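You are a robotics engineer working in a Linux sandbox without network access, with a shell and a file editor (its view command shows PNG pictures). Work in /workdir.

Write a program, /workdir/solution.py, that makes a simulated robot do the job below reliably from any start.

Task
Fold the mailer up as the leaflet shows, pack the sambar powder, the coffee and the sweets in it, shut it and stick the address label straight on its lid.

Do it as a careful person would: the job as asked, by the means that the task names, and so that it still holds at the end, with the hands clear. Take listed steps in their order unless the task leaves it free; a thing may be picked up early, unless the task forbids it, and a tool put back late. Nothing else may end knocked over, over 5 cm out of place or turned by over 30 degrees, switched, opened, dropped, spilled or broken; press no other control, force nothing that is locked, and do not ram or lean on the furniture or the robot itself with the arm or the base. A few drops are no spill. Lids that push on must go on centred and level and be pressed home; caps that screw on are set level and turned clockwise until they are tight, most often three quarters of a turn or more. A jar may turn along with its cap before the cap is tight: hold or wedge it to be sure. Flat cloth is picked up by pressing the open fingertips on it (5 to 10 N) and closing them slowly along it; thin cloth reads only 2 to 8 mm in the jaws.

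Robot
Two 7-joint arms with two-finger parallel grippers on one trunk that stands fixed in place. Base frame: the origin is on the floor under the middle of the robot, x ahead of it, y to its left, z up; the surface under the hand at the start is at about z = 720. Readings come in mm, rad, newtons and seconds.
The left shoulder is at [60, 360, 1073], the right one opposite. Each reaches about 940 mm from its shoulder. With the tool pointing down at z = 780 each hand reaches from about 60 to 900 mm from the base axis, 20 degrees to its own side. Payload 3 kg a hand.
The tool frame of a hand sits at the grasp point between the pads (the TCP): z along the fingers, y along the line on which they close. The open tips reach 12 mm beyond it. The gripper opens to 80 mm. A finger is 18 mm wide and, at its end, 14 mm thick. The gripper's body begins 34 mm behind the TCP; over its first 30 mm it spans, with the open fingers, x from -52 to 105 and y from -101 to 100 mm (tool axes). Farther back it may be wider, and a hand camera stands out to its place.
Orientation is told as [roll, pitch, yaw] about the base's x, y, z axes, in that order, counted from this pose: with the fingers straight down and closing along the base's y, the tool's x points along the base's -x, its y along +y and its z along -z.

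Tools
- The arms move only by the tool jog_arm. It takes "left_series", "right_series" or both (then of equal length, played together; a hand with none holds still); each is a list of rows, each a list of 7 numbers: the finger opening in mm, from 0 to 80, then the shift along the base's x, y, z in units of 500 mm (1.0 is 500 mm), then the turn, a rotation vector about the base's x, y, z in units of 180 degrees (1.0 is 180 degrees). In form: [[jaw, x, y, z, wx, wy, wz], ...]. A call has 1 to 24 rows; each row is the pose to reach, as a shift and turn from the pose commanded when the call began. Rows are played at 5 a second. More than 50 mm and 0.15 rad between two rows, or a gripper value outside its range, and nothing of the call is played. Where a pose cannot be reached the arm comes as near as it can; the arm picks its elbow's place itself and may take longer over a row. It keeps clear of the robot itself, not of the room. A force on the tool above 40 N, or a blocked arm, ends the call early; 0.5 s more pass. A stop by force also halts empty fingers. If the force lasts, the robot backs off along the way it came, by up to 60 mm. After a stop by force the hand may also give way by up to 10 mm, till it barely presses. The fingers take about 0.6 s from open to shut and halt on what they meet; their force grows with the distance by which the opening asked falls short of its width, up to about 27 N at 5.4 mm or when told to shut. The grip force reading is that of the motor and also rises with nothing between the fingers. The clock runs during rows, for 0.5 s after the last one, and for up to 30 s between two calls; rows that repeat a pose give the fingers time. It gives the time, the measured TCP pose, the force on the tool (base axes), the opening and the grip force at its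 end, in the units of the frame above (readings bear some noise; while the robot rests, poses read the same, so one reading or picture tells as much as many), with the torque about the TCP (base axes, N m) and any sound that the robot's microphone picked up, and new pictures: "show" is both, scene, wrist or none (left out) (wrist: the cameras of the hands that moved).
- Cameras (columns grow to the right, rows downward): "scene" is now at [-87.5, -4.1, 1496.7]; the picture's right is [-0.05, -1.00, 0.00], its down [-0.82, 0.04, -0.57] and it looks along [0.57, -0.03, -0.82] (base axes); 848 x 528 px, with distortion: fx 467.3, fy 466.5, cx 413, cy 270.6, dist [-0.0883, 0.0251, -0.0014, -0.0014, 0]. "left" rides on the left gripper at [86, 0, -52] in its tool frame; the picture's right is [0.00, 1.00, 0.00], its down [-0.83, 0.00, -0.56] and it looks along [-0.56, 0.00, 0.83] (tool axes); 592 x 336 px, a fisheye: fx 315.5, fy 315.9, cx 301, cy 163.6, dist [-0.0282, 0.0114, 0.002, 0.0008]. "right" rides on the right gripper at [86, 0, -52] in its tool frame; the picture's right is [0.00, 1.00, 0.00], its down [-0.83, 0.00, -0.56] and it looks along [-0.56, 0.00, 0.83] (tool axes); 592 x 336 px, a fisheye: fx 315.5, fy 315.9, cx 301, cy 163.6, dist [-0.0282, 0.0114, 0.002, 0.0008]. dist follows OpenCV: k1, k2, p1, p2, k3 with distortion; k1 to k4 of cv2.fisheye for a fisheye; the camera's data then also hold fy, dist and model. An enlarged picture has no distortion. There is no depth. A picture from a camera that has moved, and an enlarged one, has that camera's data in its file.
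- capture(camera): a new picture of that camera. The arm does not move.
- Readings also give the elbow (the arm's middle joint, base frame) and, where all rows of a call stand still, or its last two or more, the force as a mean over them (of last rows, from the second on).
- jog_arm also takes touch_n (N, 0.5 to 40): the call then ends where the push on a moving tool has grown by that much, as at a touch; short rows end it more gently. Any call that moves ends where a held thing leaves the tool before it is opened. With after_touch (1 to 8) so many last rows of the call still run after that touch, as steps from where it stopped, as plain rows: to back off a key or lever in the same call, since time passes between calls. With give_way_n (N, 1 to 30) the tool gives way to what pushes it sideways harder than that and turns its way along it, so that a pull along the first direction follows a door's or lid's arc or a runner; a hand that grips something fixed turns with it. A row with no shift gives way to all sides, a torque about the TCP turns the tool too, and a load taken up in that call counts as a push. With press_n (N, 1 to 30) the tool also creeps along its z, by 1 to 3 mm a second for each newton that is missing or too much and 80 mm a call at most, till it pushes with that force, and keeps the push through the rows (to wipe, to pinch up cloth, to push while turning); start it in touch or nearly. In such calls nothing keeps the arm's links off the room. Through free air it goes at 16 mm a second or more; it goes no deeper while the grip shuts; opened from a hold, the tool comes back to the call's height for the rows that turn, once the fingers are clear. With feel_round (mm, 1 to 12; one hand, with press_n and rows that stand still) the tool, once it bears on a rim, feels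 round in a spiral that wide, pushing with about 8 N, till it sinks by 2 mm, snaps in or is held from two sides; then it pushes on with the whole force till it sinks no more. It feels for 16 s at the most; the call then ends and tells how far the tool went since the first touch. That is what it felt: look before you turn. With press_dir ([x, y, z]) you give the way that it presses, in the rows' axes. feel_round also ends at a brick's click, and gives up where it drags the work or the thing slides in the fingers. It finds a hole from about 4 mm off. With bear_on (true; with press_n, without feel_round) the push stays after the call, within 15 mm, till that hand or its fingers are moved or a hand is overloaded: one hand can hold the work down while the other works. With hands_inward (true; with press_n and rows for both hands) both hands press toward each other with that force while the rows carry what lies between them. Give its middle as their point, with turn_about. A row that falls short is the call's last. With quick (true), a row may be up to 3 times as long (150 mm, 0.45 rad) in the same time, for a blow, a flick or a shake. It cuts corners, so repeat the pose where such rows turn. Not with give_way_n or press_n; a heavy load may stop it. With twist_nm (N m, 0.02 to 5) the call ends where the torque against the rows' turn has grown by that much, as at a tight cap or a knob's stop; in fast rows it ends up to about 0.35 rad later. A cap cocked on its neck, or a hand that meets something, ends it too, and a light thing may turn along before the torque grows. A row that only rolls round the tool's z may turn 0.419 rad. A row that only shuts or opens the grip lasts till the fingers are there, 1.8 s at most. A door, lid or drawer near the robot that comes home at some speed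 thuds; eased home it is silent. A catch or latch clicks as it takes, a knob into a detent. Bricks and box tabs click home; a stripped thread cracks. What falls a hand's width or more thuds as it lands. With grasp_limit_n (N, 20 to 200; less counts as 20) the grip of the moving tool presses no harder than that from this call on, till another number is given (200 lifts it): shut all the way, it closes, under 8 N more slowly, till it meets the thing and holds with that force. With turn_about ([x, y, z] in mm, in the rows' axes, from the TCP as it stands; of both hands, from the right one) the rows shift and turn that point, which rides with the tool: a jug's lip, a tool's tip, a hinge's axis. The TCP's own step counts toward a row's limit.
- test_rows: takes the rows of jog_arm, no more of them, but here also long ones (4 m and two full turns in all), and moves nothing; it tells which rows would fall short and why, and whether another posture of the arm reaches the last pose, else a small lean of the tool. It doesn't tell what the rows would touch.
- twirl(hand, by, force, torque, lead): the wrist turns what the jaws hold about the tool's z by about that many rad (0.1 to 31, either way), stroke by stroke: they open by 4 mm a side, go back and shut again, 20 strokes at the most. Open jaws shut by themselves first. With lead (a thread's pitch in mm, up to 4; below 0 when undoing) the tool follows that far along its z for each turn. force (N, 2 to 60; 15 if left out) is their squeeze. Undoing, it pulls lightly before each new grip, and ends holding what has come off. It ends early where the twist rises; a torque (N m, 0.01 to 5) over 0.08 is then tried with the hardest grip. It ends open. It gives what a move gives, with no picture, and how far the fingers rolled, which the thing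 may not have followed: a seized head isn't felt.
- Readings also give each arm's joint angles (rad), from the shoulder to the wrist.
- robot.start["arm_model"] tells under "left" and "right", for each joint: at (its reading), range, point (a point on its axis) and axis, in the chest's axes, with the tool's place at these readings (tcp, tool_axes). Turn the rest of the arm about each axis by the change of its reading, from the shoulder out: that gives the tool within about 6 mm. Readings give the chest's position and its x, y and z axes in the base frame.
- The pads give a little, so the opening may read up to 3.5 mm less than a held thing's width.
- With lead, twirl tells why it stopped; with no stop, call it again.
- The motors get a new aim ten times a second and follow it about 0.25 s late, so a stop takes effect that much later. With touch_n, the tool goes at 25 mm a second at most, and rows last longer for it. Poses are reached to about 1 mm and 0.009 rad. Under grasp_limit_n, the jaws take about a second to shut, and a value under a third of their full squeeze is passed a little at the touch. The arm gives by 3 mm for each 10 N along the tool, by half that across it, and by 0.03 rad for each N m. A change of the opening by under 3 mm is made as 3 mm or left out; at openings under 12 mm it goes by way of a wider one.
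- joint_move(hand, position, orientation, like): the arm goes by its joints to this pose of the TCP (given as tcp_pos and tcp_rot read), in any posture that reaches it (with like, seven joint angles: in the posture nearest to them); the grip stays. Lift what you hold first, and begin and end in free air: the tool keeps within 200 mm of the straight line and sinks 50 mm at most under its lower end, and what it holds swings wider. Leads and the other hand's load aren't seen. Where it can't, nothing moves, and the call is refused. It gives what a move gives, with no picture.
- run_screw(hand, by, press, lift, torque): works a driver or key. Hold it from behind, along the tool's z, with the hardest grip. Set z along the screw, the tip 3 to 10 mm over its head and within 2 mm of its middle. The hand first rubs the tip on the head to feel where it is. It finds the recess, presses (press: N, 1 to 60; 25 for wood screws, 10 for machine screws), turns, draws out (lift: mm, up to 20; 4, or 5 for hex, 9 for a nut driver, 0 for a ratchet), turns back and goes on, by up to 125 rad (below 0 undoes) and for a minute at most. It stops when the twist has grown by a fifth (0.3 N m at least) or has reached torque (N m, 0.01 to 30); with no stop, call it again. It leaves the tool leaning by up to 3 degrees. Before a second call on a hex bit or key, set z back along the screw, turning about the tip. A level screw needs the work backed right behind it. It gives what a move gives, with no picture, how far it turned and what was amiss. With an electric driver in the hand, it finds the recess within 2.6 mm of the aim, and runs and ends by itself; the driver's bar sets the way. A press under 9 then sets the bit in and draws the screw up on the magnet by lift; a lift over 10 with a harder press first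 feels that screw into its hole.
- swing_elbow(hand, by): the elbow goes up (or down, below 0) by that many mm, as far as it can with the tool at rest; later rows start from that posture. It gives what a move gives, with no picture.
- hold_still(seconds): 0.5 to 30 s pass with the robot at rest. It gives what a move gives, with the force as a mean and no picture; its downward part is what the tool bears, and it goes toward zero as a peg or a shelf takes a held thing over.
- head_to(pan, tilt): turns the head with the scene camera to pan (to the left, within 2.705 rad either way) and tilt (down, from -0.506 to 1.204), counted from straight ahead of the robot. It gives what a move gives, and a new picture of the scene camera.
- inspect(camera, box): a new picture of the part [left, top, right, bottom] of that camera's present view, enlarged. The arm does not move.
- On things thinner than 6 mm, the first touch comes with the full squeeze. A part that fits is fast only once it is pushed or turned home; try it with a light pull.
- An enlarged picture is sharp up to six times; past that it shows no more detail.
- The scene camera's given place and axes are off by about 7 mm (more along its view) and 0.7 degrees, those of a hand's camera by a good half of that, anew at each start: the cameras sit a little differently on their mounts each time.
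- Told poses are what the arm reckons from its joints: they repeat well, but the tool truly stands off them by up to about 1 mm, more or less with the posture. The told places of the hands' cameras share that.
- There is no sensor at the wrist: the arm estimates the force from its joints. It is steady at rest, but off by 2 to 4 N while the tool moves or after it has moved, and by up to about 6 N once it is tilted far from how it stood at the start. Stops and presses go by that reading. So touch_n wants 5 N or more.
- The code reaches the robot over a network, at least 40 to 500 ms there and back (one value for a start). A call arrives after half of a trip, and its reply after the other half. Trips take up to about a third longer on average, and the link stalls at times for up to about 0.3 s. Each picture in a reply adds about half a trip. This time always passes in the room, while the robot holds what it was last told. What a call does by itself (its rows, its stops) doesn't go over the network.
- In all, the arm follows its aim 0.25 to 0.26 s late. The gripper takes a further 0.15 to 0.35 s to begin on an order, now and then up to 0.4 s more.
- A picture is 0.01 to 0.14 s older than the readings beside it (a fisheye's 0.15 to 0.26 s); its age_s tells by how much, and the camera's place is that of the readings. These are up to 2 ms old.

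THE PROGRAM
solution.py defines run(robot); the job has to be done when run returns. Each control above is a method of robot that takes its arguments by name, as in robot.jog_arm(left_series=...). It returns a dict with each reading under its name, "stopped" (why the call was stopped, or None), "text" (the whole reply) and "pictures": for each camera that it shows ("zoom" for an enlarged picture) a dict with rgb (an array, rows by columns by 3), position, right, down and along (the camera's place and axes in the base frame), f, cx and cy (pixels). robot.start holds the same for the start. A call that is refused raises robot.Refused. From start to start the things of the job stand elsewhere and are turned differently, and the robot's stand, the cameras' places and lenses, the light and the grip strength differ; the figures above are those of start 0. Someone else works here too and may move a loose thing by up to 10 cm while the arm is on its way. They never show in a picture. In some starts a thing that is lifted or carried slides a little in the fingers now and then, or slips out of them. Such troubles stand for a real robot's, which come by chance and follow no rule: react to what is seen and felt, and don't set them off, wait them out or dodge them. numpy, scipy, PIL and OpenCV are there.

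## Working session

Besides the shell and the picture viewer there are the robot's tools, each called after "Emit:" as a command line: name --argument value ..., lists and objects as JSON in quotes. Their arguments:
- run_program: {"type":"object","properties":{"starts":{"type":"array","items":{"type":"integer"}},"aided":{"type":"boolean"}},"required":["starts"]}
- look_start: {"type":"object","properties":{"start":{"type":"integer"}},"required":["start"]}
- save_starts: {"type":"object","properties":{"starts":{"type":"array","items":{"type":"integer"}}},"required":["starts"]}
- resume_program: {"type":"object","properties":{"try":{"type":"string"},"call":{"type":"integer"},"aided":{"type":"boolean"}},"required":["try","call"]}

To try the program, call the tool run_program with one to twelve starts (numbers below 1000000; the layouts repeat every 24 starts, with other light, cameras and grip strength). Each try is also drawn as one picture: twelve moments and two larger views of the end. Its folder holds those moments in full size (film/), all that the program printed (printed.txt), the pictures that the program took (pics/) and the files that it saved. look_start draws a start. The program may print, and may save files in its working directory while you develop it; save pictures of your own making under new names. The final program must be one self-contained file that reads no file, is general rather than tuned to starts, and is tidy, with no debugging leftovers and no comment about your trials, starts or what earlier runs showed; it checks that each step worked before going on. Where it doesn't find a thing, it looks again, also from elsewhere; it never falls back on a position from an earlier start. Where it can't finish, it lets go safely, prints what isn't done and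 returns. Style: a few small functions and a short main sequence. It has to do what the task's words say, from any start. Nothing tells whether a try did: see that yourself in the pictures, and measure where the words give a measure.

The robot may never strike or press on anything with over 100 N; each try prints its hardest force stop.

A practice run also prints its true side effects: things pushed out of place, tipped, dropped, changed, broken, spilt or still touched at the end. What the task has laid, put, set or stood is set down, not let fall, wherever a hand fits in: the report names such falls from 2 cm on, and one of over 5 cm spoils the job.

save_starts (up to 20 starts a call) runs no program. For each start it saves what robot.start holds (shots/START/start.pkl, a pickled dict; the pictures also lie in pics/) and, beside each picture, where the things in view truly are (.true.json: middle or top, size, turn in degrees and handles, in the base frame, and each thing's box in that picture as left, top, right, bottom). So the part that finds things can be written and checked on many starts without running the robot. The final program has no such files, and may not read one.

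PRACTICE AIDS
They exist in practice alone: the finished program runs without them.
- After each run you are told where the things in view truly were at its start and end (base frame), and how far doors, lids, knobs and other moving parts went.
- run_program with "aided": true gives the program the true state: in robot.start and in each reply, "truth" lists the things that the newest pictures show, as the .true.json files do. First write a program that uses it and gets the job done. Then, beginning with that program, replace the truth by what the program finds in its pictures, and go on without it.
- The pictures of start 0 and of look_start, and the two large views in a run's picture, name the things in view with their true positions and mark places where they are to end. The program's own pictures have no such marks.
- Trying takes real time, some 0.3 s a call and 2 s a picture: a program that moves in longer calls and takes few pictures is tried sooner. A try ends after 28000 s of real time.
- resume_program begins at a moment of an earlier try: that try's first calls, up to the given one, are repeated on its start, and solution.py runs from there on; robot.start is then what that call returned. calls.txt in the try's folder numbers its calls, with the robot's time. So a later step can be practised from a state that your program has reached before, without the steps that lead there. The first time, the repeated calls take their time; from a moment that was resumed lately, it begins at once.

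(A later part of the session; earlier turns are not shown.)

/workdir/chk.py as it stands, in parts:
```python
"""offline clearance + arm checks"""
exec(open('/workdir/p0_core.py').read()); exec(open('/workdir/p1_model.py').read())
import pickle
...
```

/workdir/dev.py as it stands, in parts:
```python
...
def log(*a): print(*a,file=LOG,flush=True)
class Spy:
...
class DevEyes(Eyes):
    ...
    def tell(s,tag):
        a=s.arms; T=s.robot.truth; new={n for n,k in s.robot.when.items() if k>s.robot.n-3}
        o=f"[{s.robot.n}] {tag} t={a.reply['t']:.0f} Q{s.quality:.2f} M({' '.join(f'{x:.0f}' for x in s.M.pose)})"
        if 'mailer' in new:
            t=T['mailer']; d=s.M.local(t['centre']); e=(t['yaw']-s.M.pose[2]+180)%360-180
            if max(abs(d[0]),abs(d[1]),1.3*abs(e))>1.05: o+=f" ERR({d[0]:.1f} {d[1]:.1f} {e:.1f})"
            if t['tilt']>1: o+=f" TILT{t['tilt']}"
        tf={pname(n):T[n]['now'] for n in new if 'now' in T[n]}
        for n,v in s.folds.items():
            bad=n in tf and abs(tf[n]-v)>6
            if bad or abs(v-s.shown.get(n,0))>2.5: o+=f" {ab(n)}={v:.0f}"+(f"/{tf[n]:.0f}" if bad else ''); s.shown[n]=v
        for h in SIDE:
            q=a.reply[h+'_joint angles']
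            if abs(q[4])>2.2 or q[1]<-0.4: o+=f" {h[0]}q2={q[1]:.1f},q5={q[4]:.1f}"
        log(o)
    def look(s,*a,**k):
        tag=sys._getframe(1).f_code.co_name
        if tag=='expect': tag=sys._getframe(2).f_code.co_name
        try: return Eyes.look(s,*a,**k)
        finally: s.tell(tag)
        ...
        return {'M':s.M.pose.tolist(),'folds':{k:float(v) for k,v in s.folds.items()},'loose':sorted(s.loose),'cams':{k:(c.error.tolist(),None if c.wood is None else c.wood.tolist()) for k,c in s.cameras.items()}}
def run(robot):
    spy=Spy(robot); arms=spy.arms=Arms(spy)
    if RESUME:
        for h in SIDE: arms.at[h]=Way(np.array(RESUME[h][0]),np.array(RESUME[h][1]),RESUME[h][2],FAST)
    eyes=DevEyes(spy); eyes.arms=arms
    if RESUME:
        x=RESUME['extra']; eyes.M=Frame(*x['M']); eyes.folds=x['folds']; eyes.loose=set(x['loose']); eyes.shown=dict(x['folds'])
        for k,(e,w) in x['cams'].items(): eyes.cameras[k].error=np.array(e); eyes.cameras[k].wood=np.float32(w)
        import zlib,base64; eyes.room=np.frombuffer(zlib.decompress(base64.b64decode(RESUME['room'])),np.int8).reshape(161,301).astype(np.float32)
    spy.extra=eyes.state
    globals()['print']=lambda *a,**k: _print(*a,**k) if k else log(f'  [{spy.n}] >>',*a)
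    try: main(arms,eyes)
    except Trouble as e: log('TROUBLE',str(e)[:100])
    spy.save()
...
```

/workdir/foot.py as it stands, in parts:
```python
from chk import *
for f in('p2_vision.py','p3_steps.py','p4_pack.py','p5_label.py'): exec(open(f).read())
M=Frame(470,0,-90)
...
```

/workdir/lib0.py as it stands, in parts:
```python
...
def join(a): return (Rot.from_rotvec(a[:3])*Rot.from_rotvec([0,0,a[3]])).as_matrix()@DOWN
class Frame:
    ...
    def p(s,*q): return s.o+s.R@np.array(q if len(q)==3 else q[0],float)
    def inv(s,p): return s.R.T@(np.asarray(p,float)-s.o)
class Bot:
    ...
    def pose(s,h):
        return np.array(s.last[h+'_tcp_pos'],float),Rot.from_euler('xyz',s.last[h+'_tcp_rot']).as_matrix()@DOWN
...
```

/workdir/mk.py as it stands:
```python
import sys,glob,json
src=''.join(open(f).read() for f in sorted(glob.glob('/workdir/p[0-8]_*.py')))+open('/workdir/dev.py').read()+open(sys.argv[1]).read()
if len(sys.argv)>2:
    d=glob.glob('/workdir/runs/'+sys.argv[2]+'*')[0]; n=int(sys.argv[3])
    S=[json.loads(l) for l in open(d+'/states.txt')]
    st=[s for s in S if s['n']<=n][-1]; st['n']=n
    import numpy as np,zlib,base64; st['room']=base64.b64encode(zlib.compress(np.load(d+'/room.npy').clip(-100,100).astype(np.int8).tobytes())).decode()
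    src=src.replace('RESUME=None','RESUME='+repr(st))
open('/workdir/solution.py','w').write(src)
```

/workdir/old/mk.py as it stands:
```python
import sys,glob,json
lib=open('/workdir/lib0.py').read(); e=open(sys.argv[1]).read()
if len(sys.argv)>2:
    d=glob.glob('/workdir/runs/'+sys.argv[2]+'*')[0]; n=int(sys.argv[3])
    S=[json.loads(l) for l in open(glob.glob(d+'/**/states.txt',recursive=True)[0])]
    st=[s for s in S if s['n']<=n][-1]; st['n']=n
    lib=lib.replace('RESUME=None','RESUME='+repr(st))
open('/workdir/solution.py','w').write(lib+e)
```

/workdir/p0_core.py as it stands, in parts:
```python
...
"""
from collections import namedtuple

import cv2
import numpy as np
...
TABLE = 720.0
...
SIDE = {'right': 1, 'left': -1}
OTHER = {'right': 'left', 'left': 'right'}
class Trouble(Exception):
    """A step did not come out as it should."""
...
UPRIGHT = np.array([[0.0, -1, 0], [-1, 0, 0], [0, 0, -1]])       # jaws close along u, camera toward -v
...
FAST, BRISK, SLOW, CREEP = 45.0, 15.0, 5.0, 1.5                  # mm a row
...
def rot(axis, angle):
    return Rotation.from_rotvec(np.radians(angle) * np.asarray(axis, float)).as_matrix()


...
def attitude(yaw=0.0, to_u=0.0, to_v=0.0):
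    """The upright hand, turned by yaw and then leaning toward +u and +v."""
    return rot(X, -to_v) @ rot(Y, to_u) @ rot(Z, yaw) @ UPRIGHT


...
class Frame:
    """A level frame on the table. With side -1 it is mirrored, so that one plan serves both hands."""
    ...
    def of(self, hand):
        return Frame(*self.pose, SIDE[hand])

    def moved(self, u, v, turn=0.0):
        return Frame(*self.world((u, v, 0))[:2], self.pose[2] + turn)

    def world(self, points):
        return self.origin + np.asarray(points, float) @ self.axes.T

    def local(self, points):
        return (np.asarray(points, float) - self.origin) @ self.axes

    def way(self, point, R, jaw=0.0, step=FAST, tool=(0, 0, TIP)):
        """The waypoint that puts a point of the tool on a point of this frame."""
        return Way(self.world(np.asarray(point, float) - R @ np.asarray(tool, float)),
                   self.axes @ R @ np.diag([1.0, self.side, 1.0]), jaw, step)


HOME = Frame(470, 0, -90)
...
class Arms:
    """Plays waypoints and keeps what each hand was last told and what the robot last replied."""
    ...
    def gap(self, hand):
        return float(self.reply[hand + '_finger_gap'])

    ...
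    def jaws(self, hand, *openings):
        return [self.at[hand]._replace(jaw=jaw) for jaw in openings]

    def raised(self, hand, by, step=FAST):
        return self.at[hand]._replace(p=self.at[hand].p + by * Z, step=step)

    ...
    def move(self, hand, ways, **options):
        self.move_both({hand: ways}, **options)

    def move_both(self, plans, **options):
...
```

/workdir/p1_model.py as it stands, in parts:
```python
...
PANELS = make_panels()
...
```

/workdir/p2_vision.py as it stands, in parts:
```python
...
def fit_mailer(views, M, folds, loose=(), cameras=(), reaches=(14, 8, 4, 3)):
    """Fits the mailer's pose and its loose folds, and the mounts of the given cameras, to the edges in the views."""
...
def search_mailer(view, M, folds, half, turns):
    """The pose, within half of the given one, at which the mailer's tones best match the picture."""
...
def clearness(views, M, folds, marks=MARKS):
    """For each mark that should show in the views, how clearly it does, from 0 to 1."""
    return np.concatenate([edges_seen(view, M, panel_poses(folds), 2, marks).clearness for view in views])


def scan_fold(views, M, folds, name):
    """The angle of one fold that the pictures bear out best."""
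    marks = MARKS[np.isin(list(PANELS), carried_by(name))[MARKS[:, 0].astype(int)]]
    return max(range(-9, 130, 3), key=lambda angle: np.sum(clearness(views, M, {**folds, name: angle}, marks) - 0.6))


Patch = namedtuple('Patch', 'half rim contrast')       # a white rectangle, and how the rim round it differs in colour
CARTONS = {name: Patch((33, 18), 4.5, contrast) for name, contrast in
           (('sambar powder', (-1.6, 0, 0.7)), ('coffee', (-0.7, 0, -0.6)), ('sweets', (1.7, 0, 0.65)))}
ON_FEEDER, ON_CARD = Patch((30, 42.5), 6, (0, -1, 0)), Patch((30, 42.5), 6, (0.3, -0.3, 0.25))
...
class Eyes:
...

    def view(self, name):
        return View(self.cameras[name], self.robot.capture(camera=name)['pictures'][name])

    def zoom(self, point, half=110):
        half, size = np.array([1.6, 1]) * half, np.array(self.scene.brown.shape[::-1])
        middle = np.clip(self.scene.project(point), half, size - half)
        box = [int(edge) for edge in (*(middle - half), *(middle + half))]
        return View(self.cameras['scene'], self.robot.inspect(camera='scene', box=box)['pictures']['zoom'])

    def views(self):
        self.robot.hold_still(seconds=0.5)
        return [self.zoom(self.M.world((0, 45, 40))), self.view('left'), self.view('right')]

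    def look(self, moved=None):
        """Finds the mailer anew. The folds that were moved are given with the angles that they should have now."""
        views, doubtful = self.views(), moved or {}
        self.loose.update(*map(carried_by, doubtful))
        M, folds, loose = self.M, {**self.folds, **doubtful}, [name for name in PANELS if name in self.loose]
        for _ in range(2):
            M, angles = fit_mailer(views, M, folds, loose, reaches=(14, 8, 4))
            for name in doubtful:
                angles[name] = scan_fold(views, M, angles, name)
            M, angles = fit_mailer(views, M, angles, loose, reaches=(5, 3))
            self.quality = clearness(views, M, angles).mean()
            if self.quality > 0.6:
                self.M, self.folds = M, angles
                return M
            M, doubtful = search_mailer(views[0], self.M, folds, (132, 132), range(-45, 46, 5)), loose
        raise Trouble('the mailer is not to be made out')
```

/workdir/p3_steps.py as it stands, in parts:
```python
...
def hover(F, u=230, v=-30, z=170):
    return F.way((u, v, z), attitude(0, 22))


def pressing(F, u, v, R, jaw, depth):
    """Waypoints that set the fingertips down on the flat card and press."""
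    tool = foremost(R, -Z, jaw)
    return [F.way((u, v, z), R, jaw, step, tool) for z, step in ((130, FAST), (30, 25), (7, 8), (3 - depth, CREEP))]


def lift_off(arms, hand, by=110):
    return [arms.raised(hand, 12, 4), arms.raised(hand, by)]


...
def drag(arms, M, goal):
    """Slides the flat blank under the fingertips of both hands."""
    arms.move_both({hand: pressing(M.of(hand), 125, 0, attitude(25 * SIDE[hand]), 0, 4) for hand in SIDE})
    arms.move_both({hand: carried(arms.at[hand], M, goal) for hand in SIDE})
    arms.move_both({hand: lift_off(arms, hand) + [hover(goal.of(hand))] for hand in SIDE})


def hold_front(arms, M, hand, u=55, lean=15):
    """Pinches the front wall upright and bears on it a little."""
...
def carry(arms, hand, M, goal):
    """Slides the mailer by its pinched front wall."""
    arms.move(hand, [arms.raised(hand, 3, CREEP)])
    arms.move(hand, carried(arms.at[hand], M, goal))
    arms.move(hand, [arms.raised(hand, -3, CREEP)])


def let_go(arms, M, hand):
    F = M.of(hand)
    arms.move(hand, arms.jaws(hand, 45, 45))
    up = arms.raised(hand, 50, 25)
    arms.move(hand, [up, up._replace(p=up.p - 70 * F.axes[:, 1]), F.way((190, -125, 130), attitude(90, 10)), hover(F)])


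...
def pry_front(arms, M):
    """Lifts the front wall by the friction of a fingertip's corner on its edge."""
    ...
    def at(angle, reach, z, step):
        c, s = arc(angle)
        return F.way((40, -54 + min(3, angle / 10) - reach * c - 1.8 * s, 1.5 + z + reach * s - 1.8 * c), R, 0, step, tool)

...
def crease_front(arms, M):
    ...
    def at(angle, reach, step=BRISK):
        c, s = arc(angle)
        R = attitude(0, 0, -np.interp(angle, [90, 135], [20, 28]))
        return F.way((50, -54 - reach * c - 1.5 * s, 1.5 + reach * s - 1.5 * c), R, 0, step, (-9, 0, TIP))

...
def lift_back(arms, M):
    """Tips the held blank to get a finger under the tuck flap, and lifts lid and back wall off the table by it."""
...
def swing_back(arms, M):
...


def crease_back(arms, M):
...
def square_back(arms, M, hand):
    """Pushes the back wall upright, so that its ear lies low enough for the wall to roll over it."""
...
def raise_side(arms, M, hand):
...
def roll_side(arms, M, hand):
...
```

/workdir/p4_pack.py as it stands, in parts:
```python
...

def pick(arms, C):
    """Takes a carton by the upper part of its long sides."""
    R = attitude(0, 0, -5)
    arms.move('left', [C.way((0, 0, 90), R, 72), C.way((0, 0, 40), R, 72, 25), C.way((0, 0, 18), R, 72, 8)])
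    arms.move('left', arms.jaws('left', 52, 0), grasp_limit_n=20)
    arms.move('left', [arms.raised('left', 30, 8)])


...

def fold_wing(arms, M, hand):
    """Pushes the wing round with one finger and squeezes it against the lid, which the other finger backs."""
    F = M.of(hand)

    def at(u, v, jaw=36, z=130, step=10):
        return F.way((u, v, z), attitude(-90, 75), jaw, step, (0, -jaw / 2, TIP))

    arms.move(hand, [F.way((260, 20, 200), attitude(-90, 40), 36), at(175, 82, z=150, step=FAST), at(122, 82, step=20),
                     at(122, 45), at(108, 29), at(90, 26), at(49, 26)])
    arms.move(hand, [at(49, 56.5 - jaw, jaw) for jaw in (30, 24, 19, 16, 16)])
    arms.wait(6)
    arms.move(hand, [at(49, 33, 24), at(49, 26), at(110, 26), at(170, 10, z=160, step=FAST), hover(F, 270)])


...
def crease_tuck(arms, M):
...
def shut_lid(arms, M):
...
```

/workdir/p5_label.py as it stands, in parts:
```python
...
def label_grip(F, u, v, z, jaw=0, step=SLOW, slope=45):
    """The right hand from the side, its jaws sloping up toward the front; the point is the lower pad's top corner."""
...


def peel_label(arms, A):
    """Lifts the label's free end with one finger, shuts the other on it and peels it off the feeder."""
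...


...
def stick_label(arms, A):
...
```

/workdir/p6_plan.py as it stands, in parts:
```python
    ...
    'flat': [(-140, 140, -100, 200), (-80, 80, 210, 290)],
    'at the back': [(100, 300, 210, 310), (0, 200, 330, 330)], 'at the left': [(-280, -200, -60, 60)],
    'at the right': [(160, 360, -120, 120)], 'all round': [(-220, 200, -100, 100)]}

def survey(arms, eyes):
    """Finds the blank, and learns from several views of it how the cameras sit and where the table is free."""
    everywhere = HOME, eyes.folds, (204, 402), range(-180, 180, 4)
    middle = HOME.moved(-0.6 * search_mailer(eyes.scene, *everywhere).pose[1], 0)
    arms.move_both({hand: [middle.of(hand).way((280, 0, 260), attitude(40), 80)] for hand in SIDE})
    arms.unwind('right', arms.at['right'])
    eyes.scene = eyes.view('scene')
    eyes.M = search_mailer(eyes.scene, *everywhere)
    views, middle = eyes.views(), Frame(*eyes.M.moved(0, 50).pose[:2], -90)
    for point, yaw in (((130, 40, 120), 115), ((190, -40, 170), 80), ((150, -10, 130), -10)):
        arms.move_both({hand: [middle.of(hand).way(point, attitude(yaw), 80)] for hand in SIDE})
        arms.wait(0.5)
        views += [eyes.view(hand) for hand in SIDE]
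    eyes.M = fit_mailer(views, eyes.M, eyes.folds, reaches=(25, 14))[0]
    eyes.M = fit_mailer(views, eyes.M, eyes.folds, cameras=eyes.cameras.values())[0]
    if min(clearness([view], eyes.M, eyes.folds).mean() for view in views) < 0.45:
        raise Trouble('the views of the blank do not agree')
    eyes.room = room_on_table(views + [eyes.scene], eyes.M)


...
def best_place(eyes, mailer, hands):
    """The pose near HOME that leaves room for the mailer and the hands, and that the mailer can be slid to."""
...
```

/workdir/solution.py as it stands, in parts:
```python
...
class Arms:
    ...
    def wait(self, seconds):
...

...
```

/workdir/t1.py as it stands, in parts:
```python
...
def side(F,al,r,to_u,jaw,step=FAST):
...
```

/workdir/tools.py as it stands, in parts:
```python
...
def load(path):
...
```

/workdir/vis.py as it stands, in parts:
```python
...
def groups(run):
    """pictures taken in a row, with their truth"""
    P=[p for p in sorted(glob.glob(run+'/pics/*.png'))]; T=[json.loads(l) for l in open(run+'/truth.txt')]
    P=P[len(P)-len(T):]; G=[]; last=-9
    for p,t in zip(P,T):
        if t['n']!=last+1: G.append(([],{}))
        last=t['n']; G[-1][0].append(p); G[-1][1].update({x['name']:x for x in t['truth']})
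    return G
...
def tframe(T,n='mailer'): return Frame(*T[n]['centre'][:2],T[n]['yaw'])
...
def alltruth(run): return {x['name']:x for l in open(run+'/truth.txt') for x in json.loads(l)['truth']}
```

View /workdir/v/a.png

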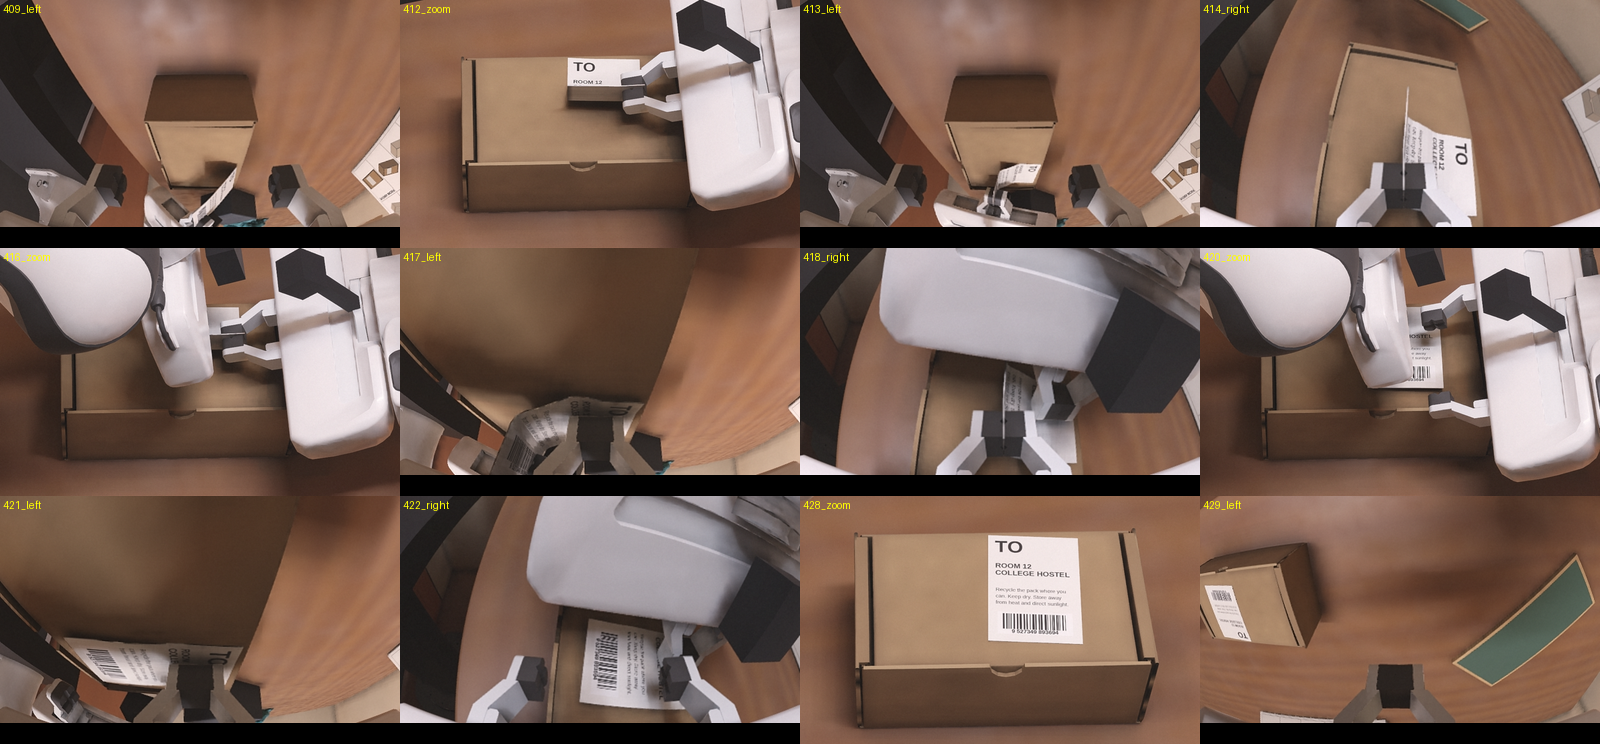

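```bash
cd /workdir && python3 - <<'E'
import re
s=open('p2_vision.py').read()
i=s.index('    def look(self')
s=s[:i]+'''    def look(self, *doubtful):
        """Finds the mailer anew. The doubtful folds may stand at any angle."""
        views = self.views()
        self.loose.update(*map(carried_by, doubtful))
        M, loose = self.M, [name for name in PANELS if name in self.loose]
        for _ in range(2):
            M, folds = fit_mailer(views, M, self.folds, loose, reaches=(14, 8, 4))
            for name in doubtful:
                folds[name] = scan_fold(views, M, folds, name)
            M, folds = fit_mailer(views, M, folds, loose, reaches=(5, 3))
            self.quality = clearness(views, M, folds).mean()
            if self.quality > 0.6:
                self.M, self.folds = M, folds
                return M
            M, doubtful = search_mailer(views[0], self.M, self.folds, (132, 132), range(-45, 46, 5)), loose
        raise Trouble('the mailer is not to be made out')

    def expect(self, name, angle, slack):
        """Checks that a fold stands at an angle and that the mailer has stayed about where it was."""
        before, self.folds[name] = self.M, angle
        M = self.look(name)
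        if abs(self.folds[name] - angle) > slack:
            raise Trouble(f'the {name} panel stands at {self.folds[name]:.0f} degrees, not {angle:.0f}')
        if not M.near(before, 20):
            raise Trouble('the mailer has moved')
        return M
'''
open('p2_vision.py','w').write(s)
s=open('p0_core.py').read()
s=s.replace('''    def world(self, points):''','''    def near(self, other, within):
        """A degree of turn counts as 2 mm."""
        return np.abs((self.pose - other.pose) * (1, 1, 2)).max() <= within

    def world(self, points):''')
open('p0_core.py','w').write(s)
s=open('p4_pack.py').read()
i=s.index('def pick'); j=s.index('def fold_wing')
s=s[:i]+'''def move_carton(arms, ways):
    arms.move('left', ways)
    if not 38 < arms.gap('left') < 47:
        raise Trouble('the carton is not in the jaws')


def over_carton(C, z, jaw=72, step=FAST):
    return C.way((0, 0, z), attitude(0, 0, -5), jaw, step)


def pick(arms, C, top):
    """Takes a carton by the upper part of its long sides."""
    arms.move('left', [over_carton(C, top + 13, step=25), over_carton(C, top - 9, step=8)])
    arms.move('left', arms.jaws('left', 52, 0), grasp_limit_n=20)
    move_carton(arms, [arms.raised('left', 30, 8)])
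    move_carton(arms, [over_carton(C, 105, 0, 20)])


def put(arms, M, u):
    """Sets the carton in the box. The hand is wider than the box, so it leans away from the near wall."""
    R, z = rot(Y, -17 * np.sign(u)) @ attitude(0, 0, -5), 19 if u else 29
    move_carton(arms, [over_carton(M.moved(-280, -30), 110, 0, 25), M.way((u, -25, 110), R, 0, 25), M.way((u, 1, 95), R, 0, BRISK)])
    move_carton(arms, [M.way((0.9 * u, 1, z + 14), R, 0, BRISK), M.way((u, 1, z), R, 0, 3)])
    arms.move('left', arms.jaws('left', 48, 48))
    arms.move('left', [M.way((0.95 * u, 1, z + 22), R, 48, 4), M.way((0.9 * u, -5, 120), R, 48, 25)], grasp_limit_n=200)


'''+s[j:]
open('p4_pack.py','w').write(s)
s=open('p6_plan.py').read()
s=s.replace("'at the left': [(-280, -200, -60, 60)]","'at the left': [(-320, -200, -60, 60)]").replace("'at the right': [(160, 360, -120, 120)]","'at the right': [(160, 360, -120, 120), (160, 240, 140, 140)]")
open('p6_plan.py','w').write(s)
E
python3 - <<'E' 2>&1 | tail -30
import os; os.chdir('/workdir')
from vis import *
for run in sorted(glob.glob('runs/069*')):
    T=alltruth(run)
    print(run[-2:],*[f"{n[:6]}{tframe(T,n).pose.round().astype(int)}" for n in('mailer','sambar powder','coffee','sweets','address label') if n in T])
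print(T['address label'],T['coffee'], [n for n in T if 'mailer' not in n])
E
ls start0/pics runs/002*/pics | head -30
```

```text
24 mailer[ 494  -84 -129] sambar[461 183  35] coffee[407 249  39] sweets[354 314  43] addres[ 454 -413 -104]
25 mailer[ 436 -112  -79] sambar[ 531  346 -160] coffee[ 566  268 -156] sweets[ 601  191 -152] addres[ 531 -443  -75]
26 mailer[481  63 -83] sambar[364 361   4] coffee[353 446   8] sweets[342 530  12] addres[ 490 -301  -78]
27 mailer[375 193 -90] sambar[432 492 -36] coffee[478 563 -32] sweets[524 635 -28] addres[ 338 -176 -120]
28 mailer[ 425 -131  -53] sambar[581 218  33] coffee[529 286  37] sweets[478 353  41] addres[ 429 -438  -84]
29 mailer[489 -22 -83] sambar[ 494  397 -135] coffee[ 558  342 -131] sweets[ 623  287 -127] addres[ 505 -467  -46]
30 mailer[ 501   95 -117] sambar[498 449 -65] coffee[573 491 -61] sweets[647 532 -57] addres[ 356 -292  -71]
31 mailer[ 389  -28 -115] sambar[473 413 124] coffee[406 361 128] sweets[339 309 132] addres[ 337 -394 -111]
32 mailer[ 456  125 -134] sambar[611 497  73] coffee[528 516  77] sweets[445 535  81] addres[ 441 -204 -112]
33 mailer[ 430   29 -124] sambar[374 379 -27] coffee[407 458 -23] sweets[439 536 -19] addres[ 410 -296  -67]
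34 mailer[ 479   59 -159] sambar[ 450  468 -163] coffee[ 480  389 -159] sweets[ 511  309 -155] addres[ 507 -375  -99]
35 mailer[465  82 -70] sambar[569 499 116] coffee[496 456 120] sweets[422 414 124] addres[ 451 -233 -107]
{'name': 'address label', 'centre': [451.0, -233.0, 795.0], 'size': [60.0, 85.0, 0.0], 'yaw': -107.0, 'tilt': 0, 'foot_top_z': [794.0, 796.0]} {'name': 'coffee', 'centre': [496.0, 456.0, 738.0], 'size': [76.0, 44.0, 18.0], 'yaw': 120.0, 'tilt': 0, 'foot_top_z': [729.0, 747.0]} ['sambar powder', 'coffee', 'sweets', 'address label', 'parcel goods board', 'label feeder']
start0/pics:
000_left.json
000_left.png
000_right.json
000_right.png
000_scene.json
000_scene.pngls: cannot access 'runs/002*/pics': No such file or directory
```

```bash
cd /workdir && cat > p7_main.py <<'E'


# ---------------------------------------------------------------- the stages; each can be begun anew

def hold(arms, eyes, hand, *where):
    hold_front(arms, eyes.M, hand, *where)
    return eyes.expect('front', 90, 15)


def place_blank(arms, eyes):
    M = eyes.look()
    goal = best_place(eyes, ['base', 'left', 'right', 'flat'], ['at the back'])
    if not goal.near(M, 1):
        drag(arms, M, goal)
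        eyes.M = goal
    arms.move_both({hand: [hover(goal.of(hand))] for hand in SIDE})
    if not eyes.look().near(goal, 15):
        raise Trouble('the blank has not followed the hands')


def place_box(arms, eyes, holder, mailer, hands):
    goal = best_place(eyes, mailer, hands)
    if not goal.near(eyes.M, 1):
        carry(arms, holder, eyes.M, goal)
        eyes.M = goal
        eyes.expect('front', 90, 15)


def fold_front(arms, eyes):
    M = eyes.look('front')
    arms.move('left', pressing(M.of('left'), -15, 30, rot(Z, -26.5) @ attitude(0, 0, 35), 60, 7))
    if eyes.folds['front'] < 20:
        pry_front(arms, eyes.expect('front', 0, 20))
        eyes.expect('front', 32, 13)
    crease_front(arms, eyes.M)
    arms.move('left', lift_off(arms, 'left') + [hover(M.of('left'))])
    eyes.expect('front', 80, 12)


def fold_back(arms, eyes):
    M = eyes.look('back')
    flat = eyes.folds['back'] < 45
    if flat:
        M = hold(arms, eyes, 'left', 30, 5)
        lift_back(arms, M)
    arms.move('left', pressing(M.of('left'), 196, 0, attitude(90, 10), 70, 9))
    if flat:
        swing_back(arms, M)
        M = eyes.expect('back', 60, 15)
    crease_back(arms, M)
    arms.move_both({'left': lift_off(arms, 'left') + [hover(M.of('left'))], 'right': [hover(M)]})
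    eyes.expect('back', 85, 10)


def fold_side(arms, eyes, hand):
    """Turns the two ears in and rolls the side wall over them, till its tabs click into the base."""
    parts = back_ear, front_ear, outer, top, _ = [f'{hand} {part}' for part in ('back ear', 'front ear', 'outer', 'top', 'inner')]
    eyes.look(back_ear, front_ear, outer, top)
    hold(arms, eyes, OTHER[hand])
    place_box(arms, eyes, OTHER[hand], ['base'] + [side for side in SIDE if eyes.folds[side + ' inner'] < 80], ['at the ' + hand])
    for ear, push in ((back_ear, push_back_ear), (front_ear, push_front_ear)):
        if eyes.folds[ear] < 65:
            push(arms, eyes.M, hand)
            eyes.expect(ear, 85, 20)
    if eyes.folds['back'] < 85:
        square_back(arms, eyes.M, hand)
        eyes.expect('back', 87, 8)
    if eyes.folds[outer] < 25:
        raise_side(arms, eyes.M, hand)
        eyes.expect(outer, 48, 20)
    arms.heard = ''
    roll_side(arms, eyes.M, hand)
    if 'click' not in arms.heard:
        raise Trouble('the tabs have not clicked home')
    eyes.folds.update(dict.fromkeys(parts, 90.0))
    eyes.expect(outer, 90, 12)
    eyes.loose -= set(parts)
    if hand == 'right':
        place_box(arms, eyes, 'left', ['base'], ['all round'])
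    let_go(arms, eyes.M, OTHER[hand])


def seek(arms, eyes, hand, patch, heights):
    """Finds a thing on the hand's side of the table, and again from close above. Gives its frame and height."""
    for u, v in ((380, -130), (220, -160), (470, -30)):
        arms.move(hand, [HOME.of(hand).way((u, v, 260), UPRIGHT, 80)])
        found, score = find_patch(eyes.view(hand), patch, HOME.moved(SIDE[hand] * u, v + 160), heights[0], 300)
        for _ in range(3):
            if score < 0.5:
                break
            aim = found
            arms.move(hand, [over_carton(aim, 260), over_carton(aim, heights[0] + 80)])
            view = eyes.view(hand)
            found, score, top = max(((*find_patch(view, patch, aim, z, 130), z) for z in heights), key=lambda match: match[1])
            if score > 0.5 and found.near(aim, 20):
                return found, top
    raise Trouble('it is nowhere to be seen')


def pack(arms, eyes, name, u):
    M = eyes.look()
    C, top = seek(arms, eyes, 'left', CARTONS[name], (27, 18))
    pick(arms, C, top)
    put(arms, M, u)
    score = find_patch(eyes.view('left'), CARTONS[name], M.moved(u, 0), 21, 20, 20)[1]
    arms.move('left', [M.way((0.9 * u, -40, 150), UPRIGHT), hover(M.of('left'))])
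    if score < 0.3:
        raise Trouble('the carton does not lie in its place')


def fold_in_wing(arms, eyes, hand):
    eyes.look(hand + ' wing')
    M = hold(arms, eyes, OTHER[hand], 22, 5)
    fold_wing(arms, M, hand)
    let_go(arms, M, OTHER[hand])
    eyes.expect(hand + ' wing', 95, 12)


def fold_tuck(arms, eyes):
    M = eyes.look('lid', 'tuck')
    if eyes.folds['tuck'] < 20:
        crease_tuck(arms, M)
        eyes.expect('tuck', 35, 15)


def shut(arms, eyes):
    M = eyes.look('lid', 'tuck')
    shut_lid(arms, M)
    eyes.folds['tuck'] = 90
    eyes.expect('lid', 90, 5)


def label(arms, eyes):
    M = eyes.look()
    A, _ = seek(arms, eyes, 'right', ON_FEEDER, (75,))
    peel_label(arms, A)
    goal = M.moved(20, -3)
    arms.move('right', [label_grip(goal, 11, -6, 200, step=25)])
    arms.move('left', [M.way((-150, 0, 150), attitude(-90, -15), 80)])
    for slope in (45, 70, 90):
        arms.move('right', [label_grip(goal, 11, -6, 200, slope=slope)])
        eyes.zoom(goal.world((0, 0, 150)), 50), eyes.view('left'), eyes.view('right')
    stick_label(arms, goal)
    eyes.zoom(goal.world((0, 0, 70)), 50)


STAGES = [('find the blank', survey), ('make room round it', place_blank),
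          ('fold the front wall', fold_front), ('fold the back wall', fold_back),
          ('fold the left side', fold_side, 'left'), ('fold the right side', fold_side, 'right'),
          *[(f'pack the {name}', pack, name, u) for name, u in zip(CARTONS, (46, -46, 0))],
          *[(f'fold the {hand} wing', fold_in_wing, hand) for hand in SIDE],
          ('fold the tuck flap', fold_tuck), ('shut the lid', shut), ('stick the label on', label)]


def retreat(arms, eyes):
    """Lets go of the card and draws each hand back along its fingers, up and to its own side."""
    for hand in sorted(SIDE, key=lambda each: 1 < arms.gap(each) < 5):
        with suppress(Trouble, arms.robot.Refused):
            if 1 < arms.gap(hand) < 30:
                arms.move(hand, arms.jaws(hand, 45, 45), grasp_limit_n=200)
            way, F = arms.at[hand], eyes.M.of(hand)
            arms.move(hand, [way._replace(p=way.p - 70 * way.R[:, 2], step=BRISK)])
            arms.move(hand, [arms.raised(hand, TABLE + 290 - arms.at[hand].p[2]), hover(F, z=280), hover(F)])


def attempt(arms, eyes, name, stage, *details):
    for _ in range(4):
        try:
            stage(arms, eyes, *details)
            return True
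        except (Trouble, arms.robot.Refused) as trouble:
            print(f'Could not {name}: {trouble}')
            retreat(arms, eyes)
    return False
E
cat > m5.py <<'E'
FIRST,LAST=0,99
def main(arms,eyes):
    for k,stage in enumerate(STAGES):
        if FIRST<=k<=LAST:
            log(f'## {k} {stage[0]} @{arms.robot.n}')
            if not attempt(arms,eyes,*stage): log('GAVE UP'); return
E
python3 - <<'E'
s=open('/workdir/p0_core.py').read()
s=s.replace("from collections import namedtuple\n","from collections import namedtuple\nfrom contextlib import suppress\n")
open('/workdir/p0_core.py','w').write(s)
s=open('/workdir/p3_steps.py').read()
s=s.replace("    arms.move_both({hand: lift_off(arms, hand) + [hover(goal.of(hand))] for hand in SIDE})\n","    arms.move_both({hand: lift_off(arms, hand) for hand in SIDE})\n")
open('/workdir/p3_steps.py','w').write(s)
s=open('/workdir/dev.py').read()
s=s.replace("def run(robot):",'''_find_patch=find_patch
def find_patch(view,patch,F,z,reach,swing=90):
    G,sc=_find_patch(view,patch,F,z,reach,swing)
    name=([n for n,p in CARTONS.items() if p is patch]+['address label'])[0]
    t={x['name']:x for x in SPY.fresh}.get(name); o=f'   [{SPY.n}] {name[:6]} z{z} {sc:.2f}'
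    if t: d=G.local(t['centre']); o+=f" err({d[0]:.1f} {d[1]:.1f} {(t['yaw']-G.pose[2]+90)%180-90:.1f}) top{t['foot_top_z'][1]-720:.0f}"
    log(o); return G,sc
def run(robot):
    global SPY''').replace("    spy=Spy(robot);","    SPY=spy=Spy(robot);")
s=s.replace("        tag=sys._getframe(1).f_code.co_name\n        if tag=='expect': tag=sys._getframe(2).f_code.co_name\n","        tag=('?' if sys._getframe(1).f_code.co_name=='expect' else '')+','.join(map(ab,a))\n")
open('/workdir/dev.py','w').write(s)
s=open('/workdir/mk.py').read()
s=s.replace("import sys,glob,json\n","import sys,glob,json,os\n").replace("if len(sys.argv)>2:","if os.environ.get('ST'): src=src.replace('FIRST,LAST=0,99','FIRST,LAST='+os.environ['ST'])\nif os.environ.get('TRIES'): src=src.replace('for _ in range(4):\\n        try:','for _ in range(%s):\\n        try:'%os.environ['TRIES'])\nif len(sys.argv)>2:")
open('/workdir/mk.py','w').write(s)
E
cat > fake.py <<'E'
"""dry run of the stages with perfect eyes: checks row limits, sums time"""
from vis import *
import pickle
class R:
    class Refused(Exception): pass
    def __init__(s):
        s.start=pickle.load(open('/workdir/shots/5/start.pkl','rb')); s.r=dict(s.start); s.r['text']='click'; s.t=0; s.held=2.7; s.n=0
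    def out(s): s.r=dict(s.r); s.r['t']=s.t; s.n+=1; return s.r
    def jog_arm(s,**kw):
        n=0
        if 'grasp_limit_n' in kw: s.held=43.5 if kw['grasp_limit_n']==20 else 2.7
        for h in('left','right'):
            if h+'_series' in kw:
                A=np.array([[0]*7]+kw[h+'_series']); n=len(A)-1; assert n<=24
                assert np.linalg.norm(np.diff(A[:,1:4],axis=0),axis=1).max()*500<=50
                Q=Rotation.from_rotvec(A[:,4:]*np.pi); assert (Q[1:]*Q[:-1].inv()).magnitude().max()<=0.15
                s.r[h+'_finger_gap']=max(s.held,A[-1,0])
        s.t+=n*0.2+0.7; return s.out()
    def hold_still(s,seconds): s.t+=seconds; return s.out()
    def capture(s,**kw): s.t+=0.2; return s.out()
    def inspect(s,**kw): r=s.capture(); r['pictures']['zoom']=r['pictures']['scene']; return r
    joint_move=head_to=swing_elbow=capture
class E(Eyes):
    def look(s,*a): s.robot.t+=3; s.robot.n+=4; return s.M
def find_patch(view,patch,F,*a): return F,0.9
r=R(); arms=Arms(r); eyes=E(r); eyes.M=Frame(489,-22,-83); eyes.room=np.load('runs/069_start29/room.npy')
for st in STAGES[1:]: print(st[0],attempt(arms,eyes,*st),round(r.t),r.n)
retreat(arms,eyes)
E
python3 fake.py 2>&1 | tail -20
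```

```text
pack the sambar powder False 518 289
Could not pack the coffee: the carton does not lie in its place
Could not pack the coffee: the carton does not lie in its place
Could not pack the coffee: the carton does not lie in its place
Could not pack the coffee: the carton does not lie in its place
pack the coffee False 663 385
Could not pack the sweets: the carton does not lie in its place
Could not pack the sweets: the carton does not lie in its place
Could not pack the sweets: the carton does not lie in its place
Could not pack the sweets: the carton does not lie in its place
pack the sweets False 812 481
fold the right wing True 855 502
fold the left wing True 898 523
fold the tuck flap True 921 535
shut the lid True 967 554
Could not stick the label on: it is nowhere to be seen
Could not stick the label on: it is nowhere to be seen
Could not stick the label on: it is nowhere to be seen
Could not stick the label on: it is nowhere to be seen
stick the label on False 1039 614
```

```bash
cd /workdir && python3 - <<'E'
s=open('p2_vision.py').read()
s=s.replace("Patch((33, 18), 4.5","Patch((18, 33), 4.5")
s=s.replace('''    def view(self, name):
''','''    def view(self, name):
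        self.robot.hold_still(seconds=0.5)
''').replace('''        self.robot.hold_still(seconds=0.5)
        return [self.zoom(self.M.world((0, 45, 40))), self.view('left'), self.view('right')]''','''        hands = [self.view(hand) for hand in SIDE]
        return [self.zoom(self.M.world((0, 45, 40)))] + hands''')
open('p2_vision.py','w').write(s)
s=open('p6_plan.py').read()
s=s.replace("        arms.wait(0.5)\n","")
open('p6_plan.py','w').write(s)
s=open('dev.py').read()
s=s.replace("k>s.robot.n-3","k>s.robot.n-5")
open('dev.py','w').write(s)
s=open('vis.py').read()
s=s.replace("if t['n']!=last+1: G.append(([],{}))","if t['n']>last+2 or G[-1][0][-1].endswith('zoom.png'): G.append(([],{}))")
open('vis.py','w').write(s)
s=open('fake.py').read()
s=s.replace("def find_patch(view,patch,F,*a): return F,0.9","import vis; vis.find_patch=lambda view,patch,F,*a:(F,0.9)")
open('fake.py','w').write(s)
E
python3 fake.py 2>&1 | tail -20; ST=0,5 TRIES=1 python3 mk.py m5.py; grep -n "FIRST,LAST\|range(1):" solution.py
```

```text
make room round it True 16 14
fold the front wall True 69 40
fold the back wall True 157 79
fold the left side True 259 133
fold the right side True 368 194
pack the sambar powder True 397 215
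pack the coffee True 425 236
pack the sweets True 453 257
fold the right wing True 496 278
fold the left wing True 540 299
fold the tuck flap True 563 311
shut the lid True 609 330
stick the label on True 683 375
1015:    for _ in range(1):
1132:FIRST,LAST=0,5
```

```bash
cd /workdir && TRIES=1 python3 mk.py m5.py
```

```text
(no output)
```

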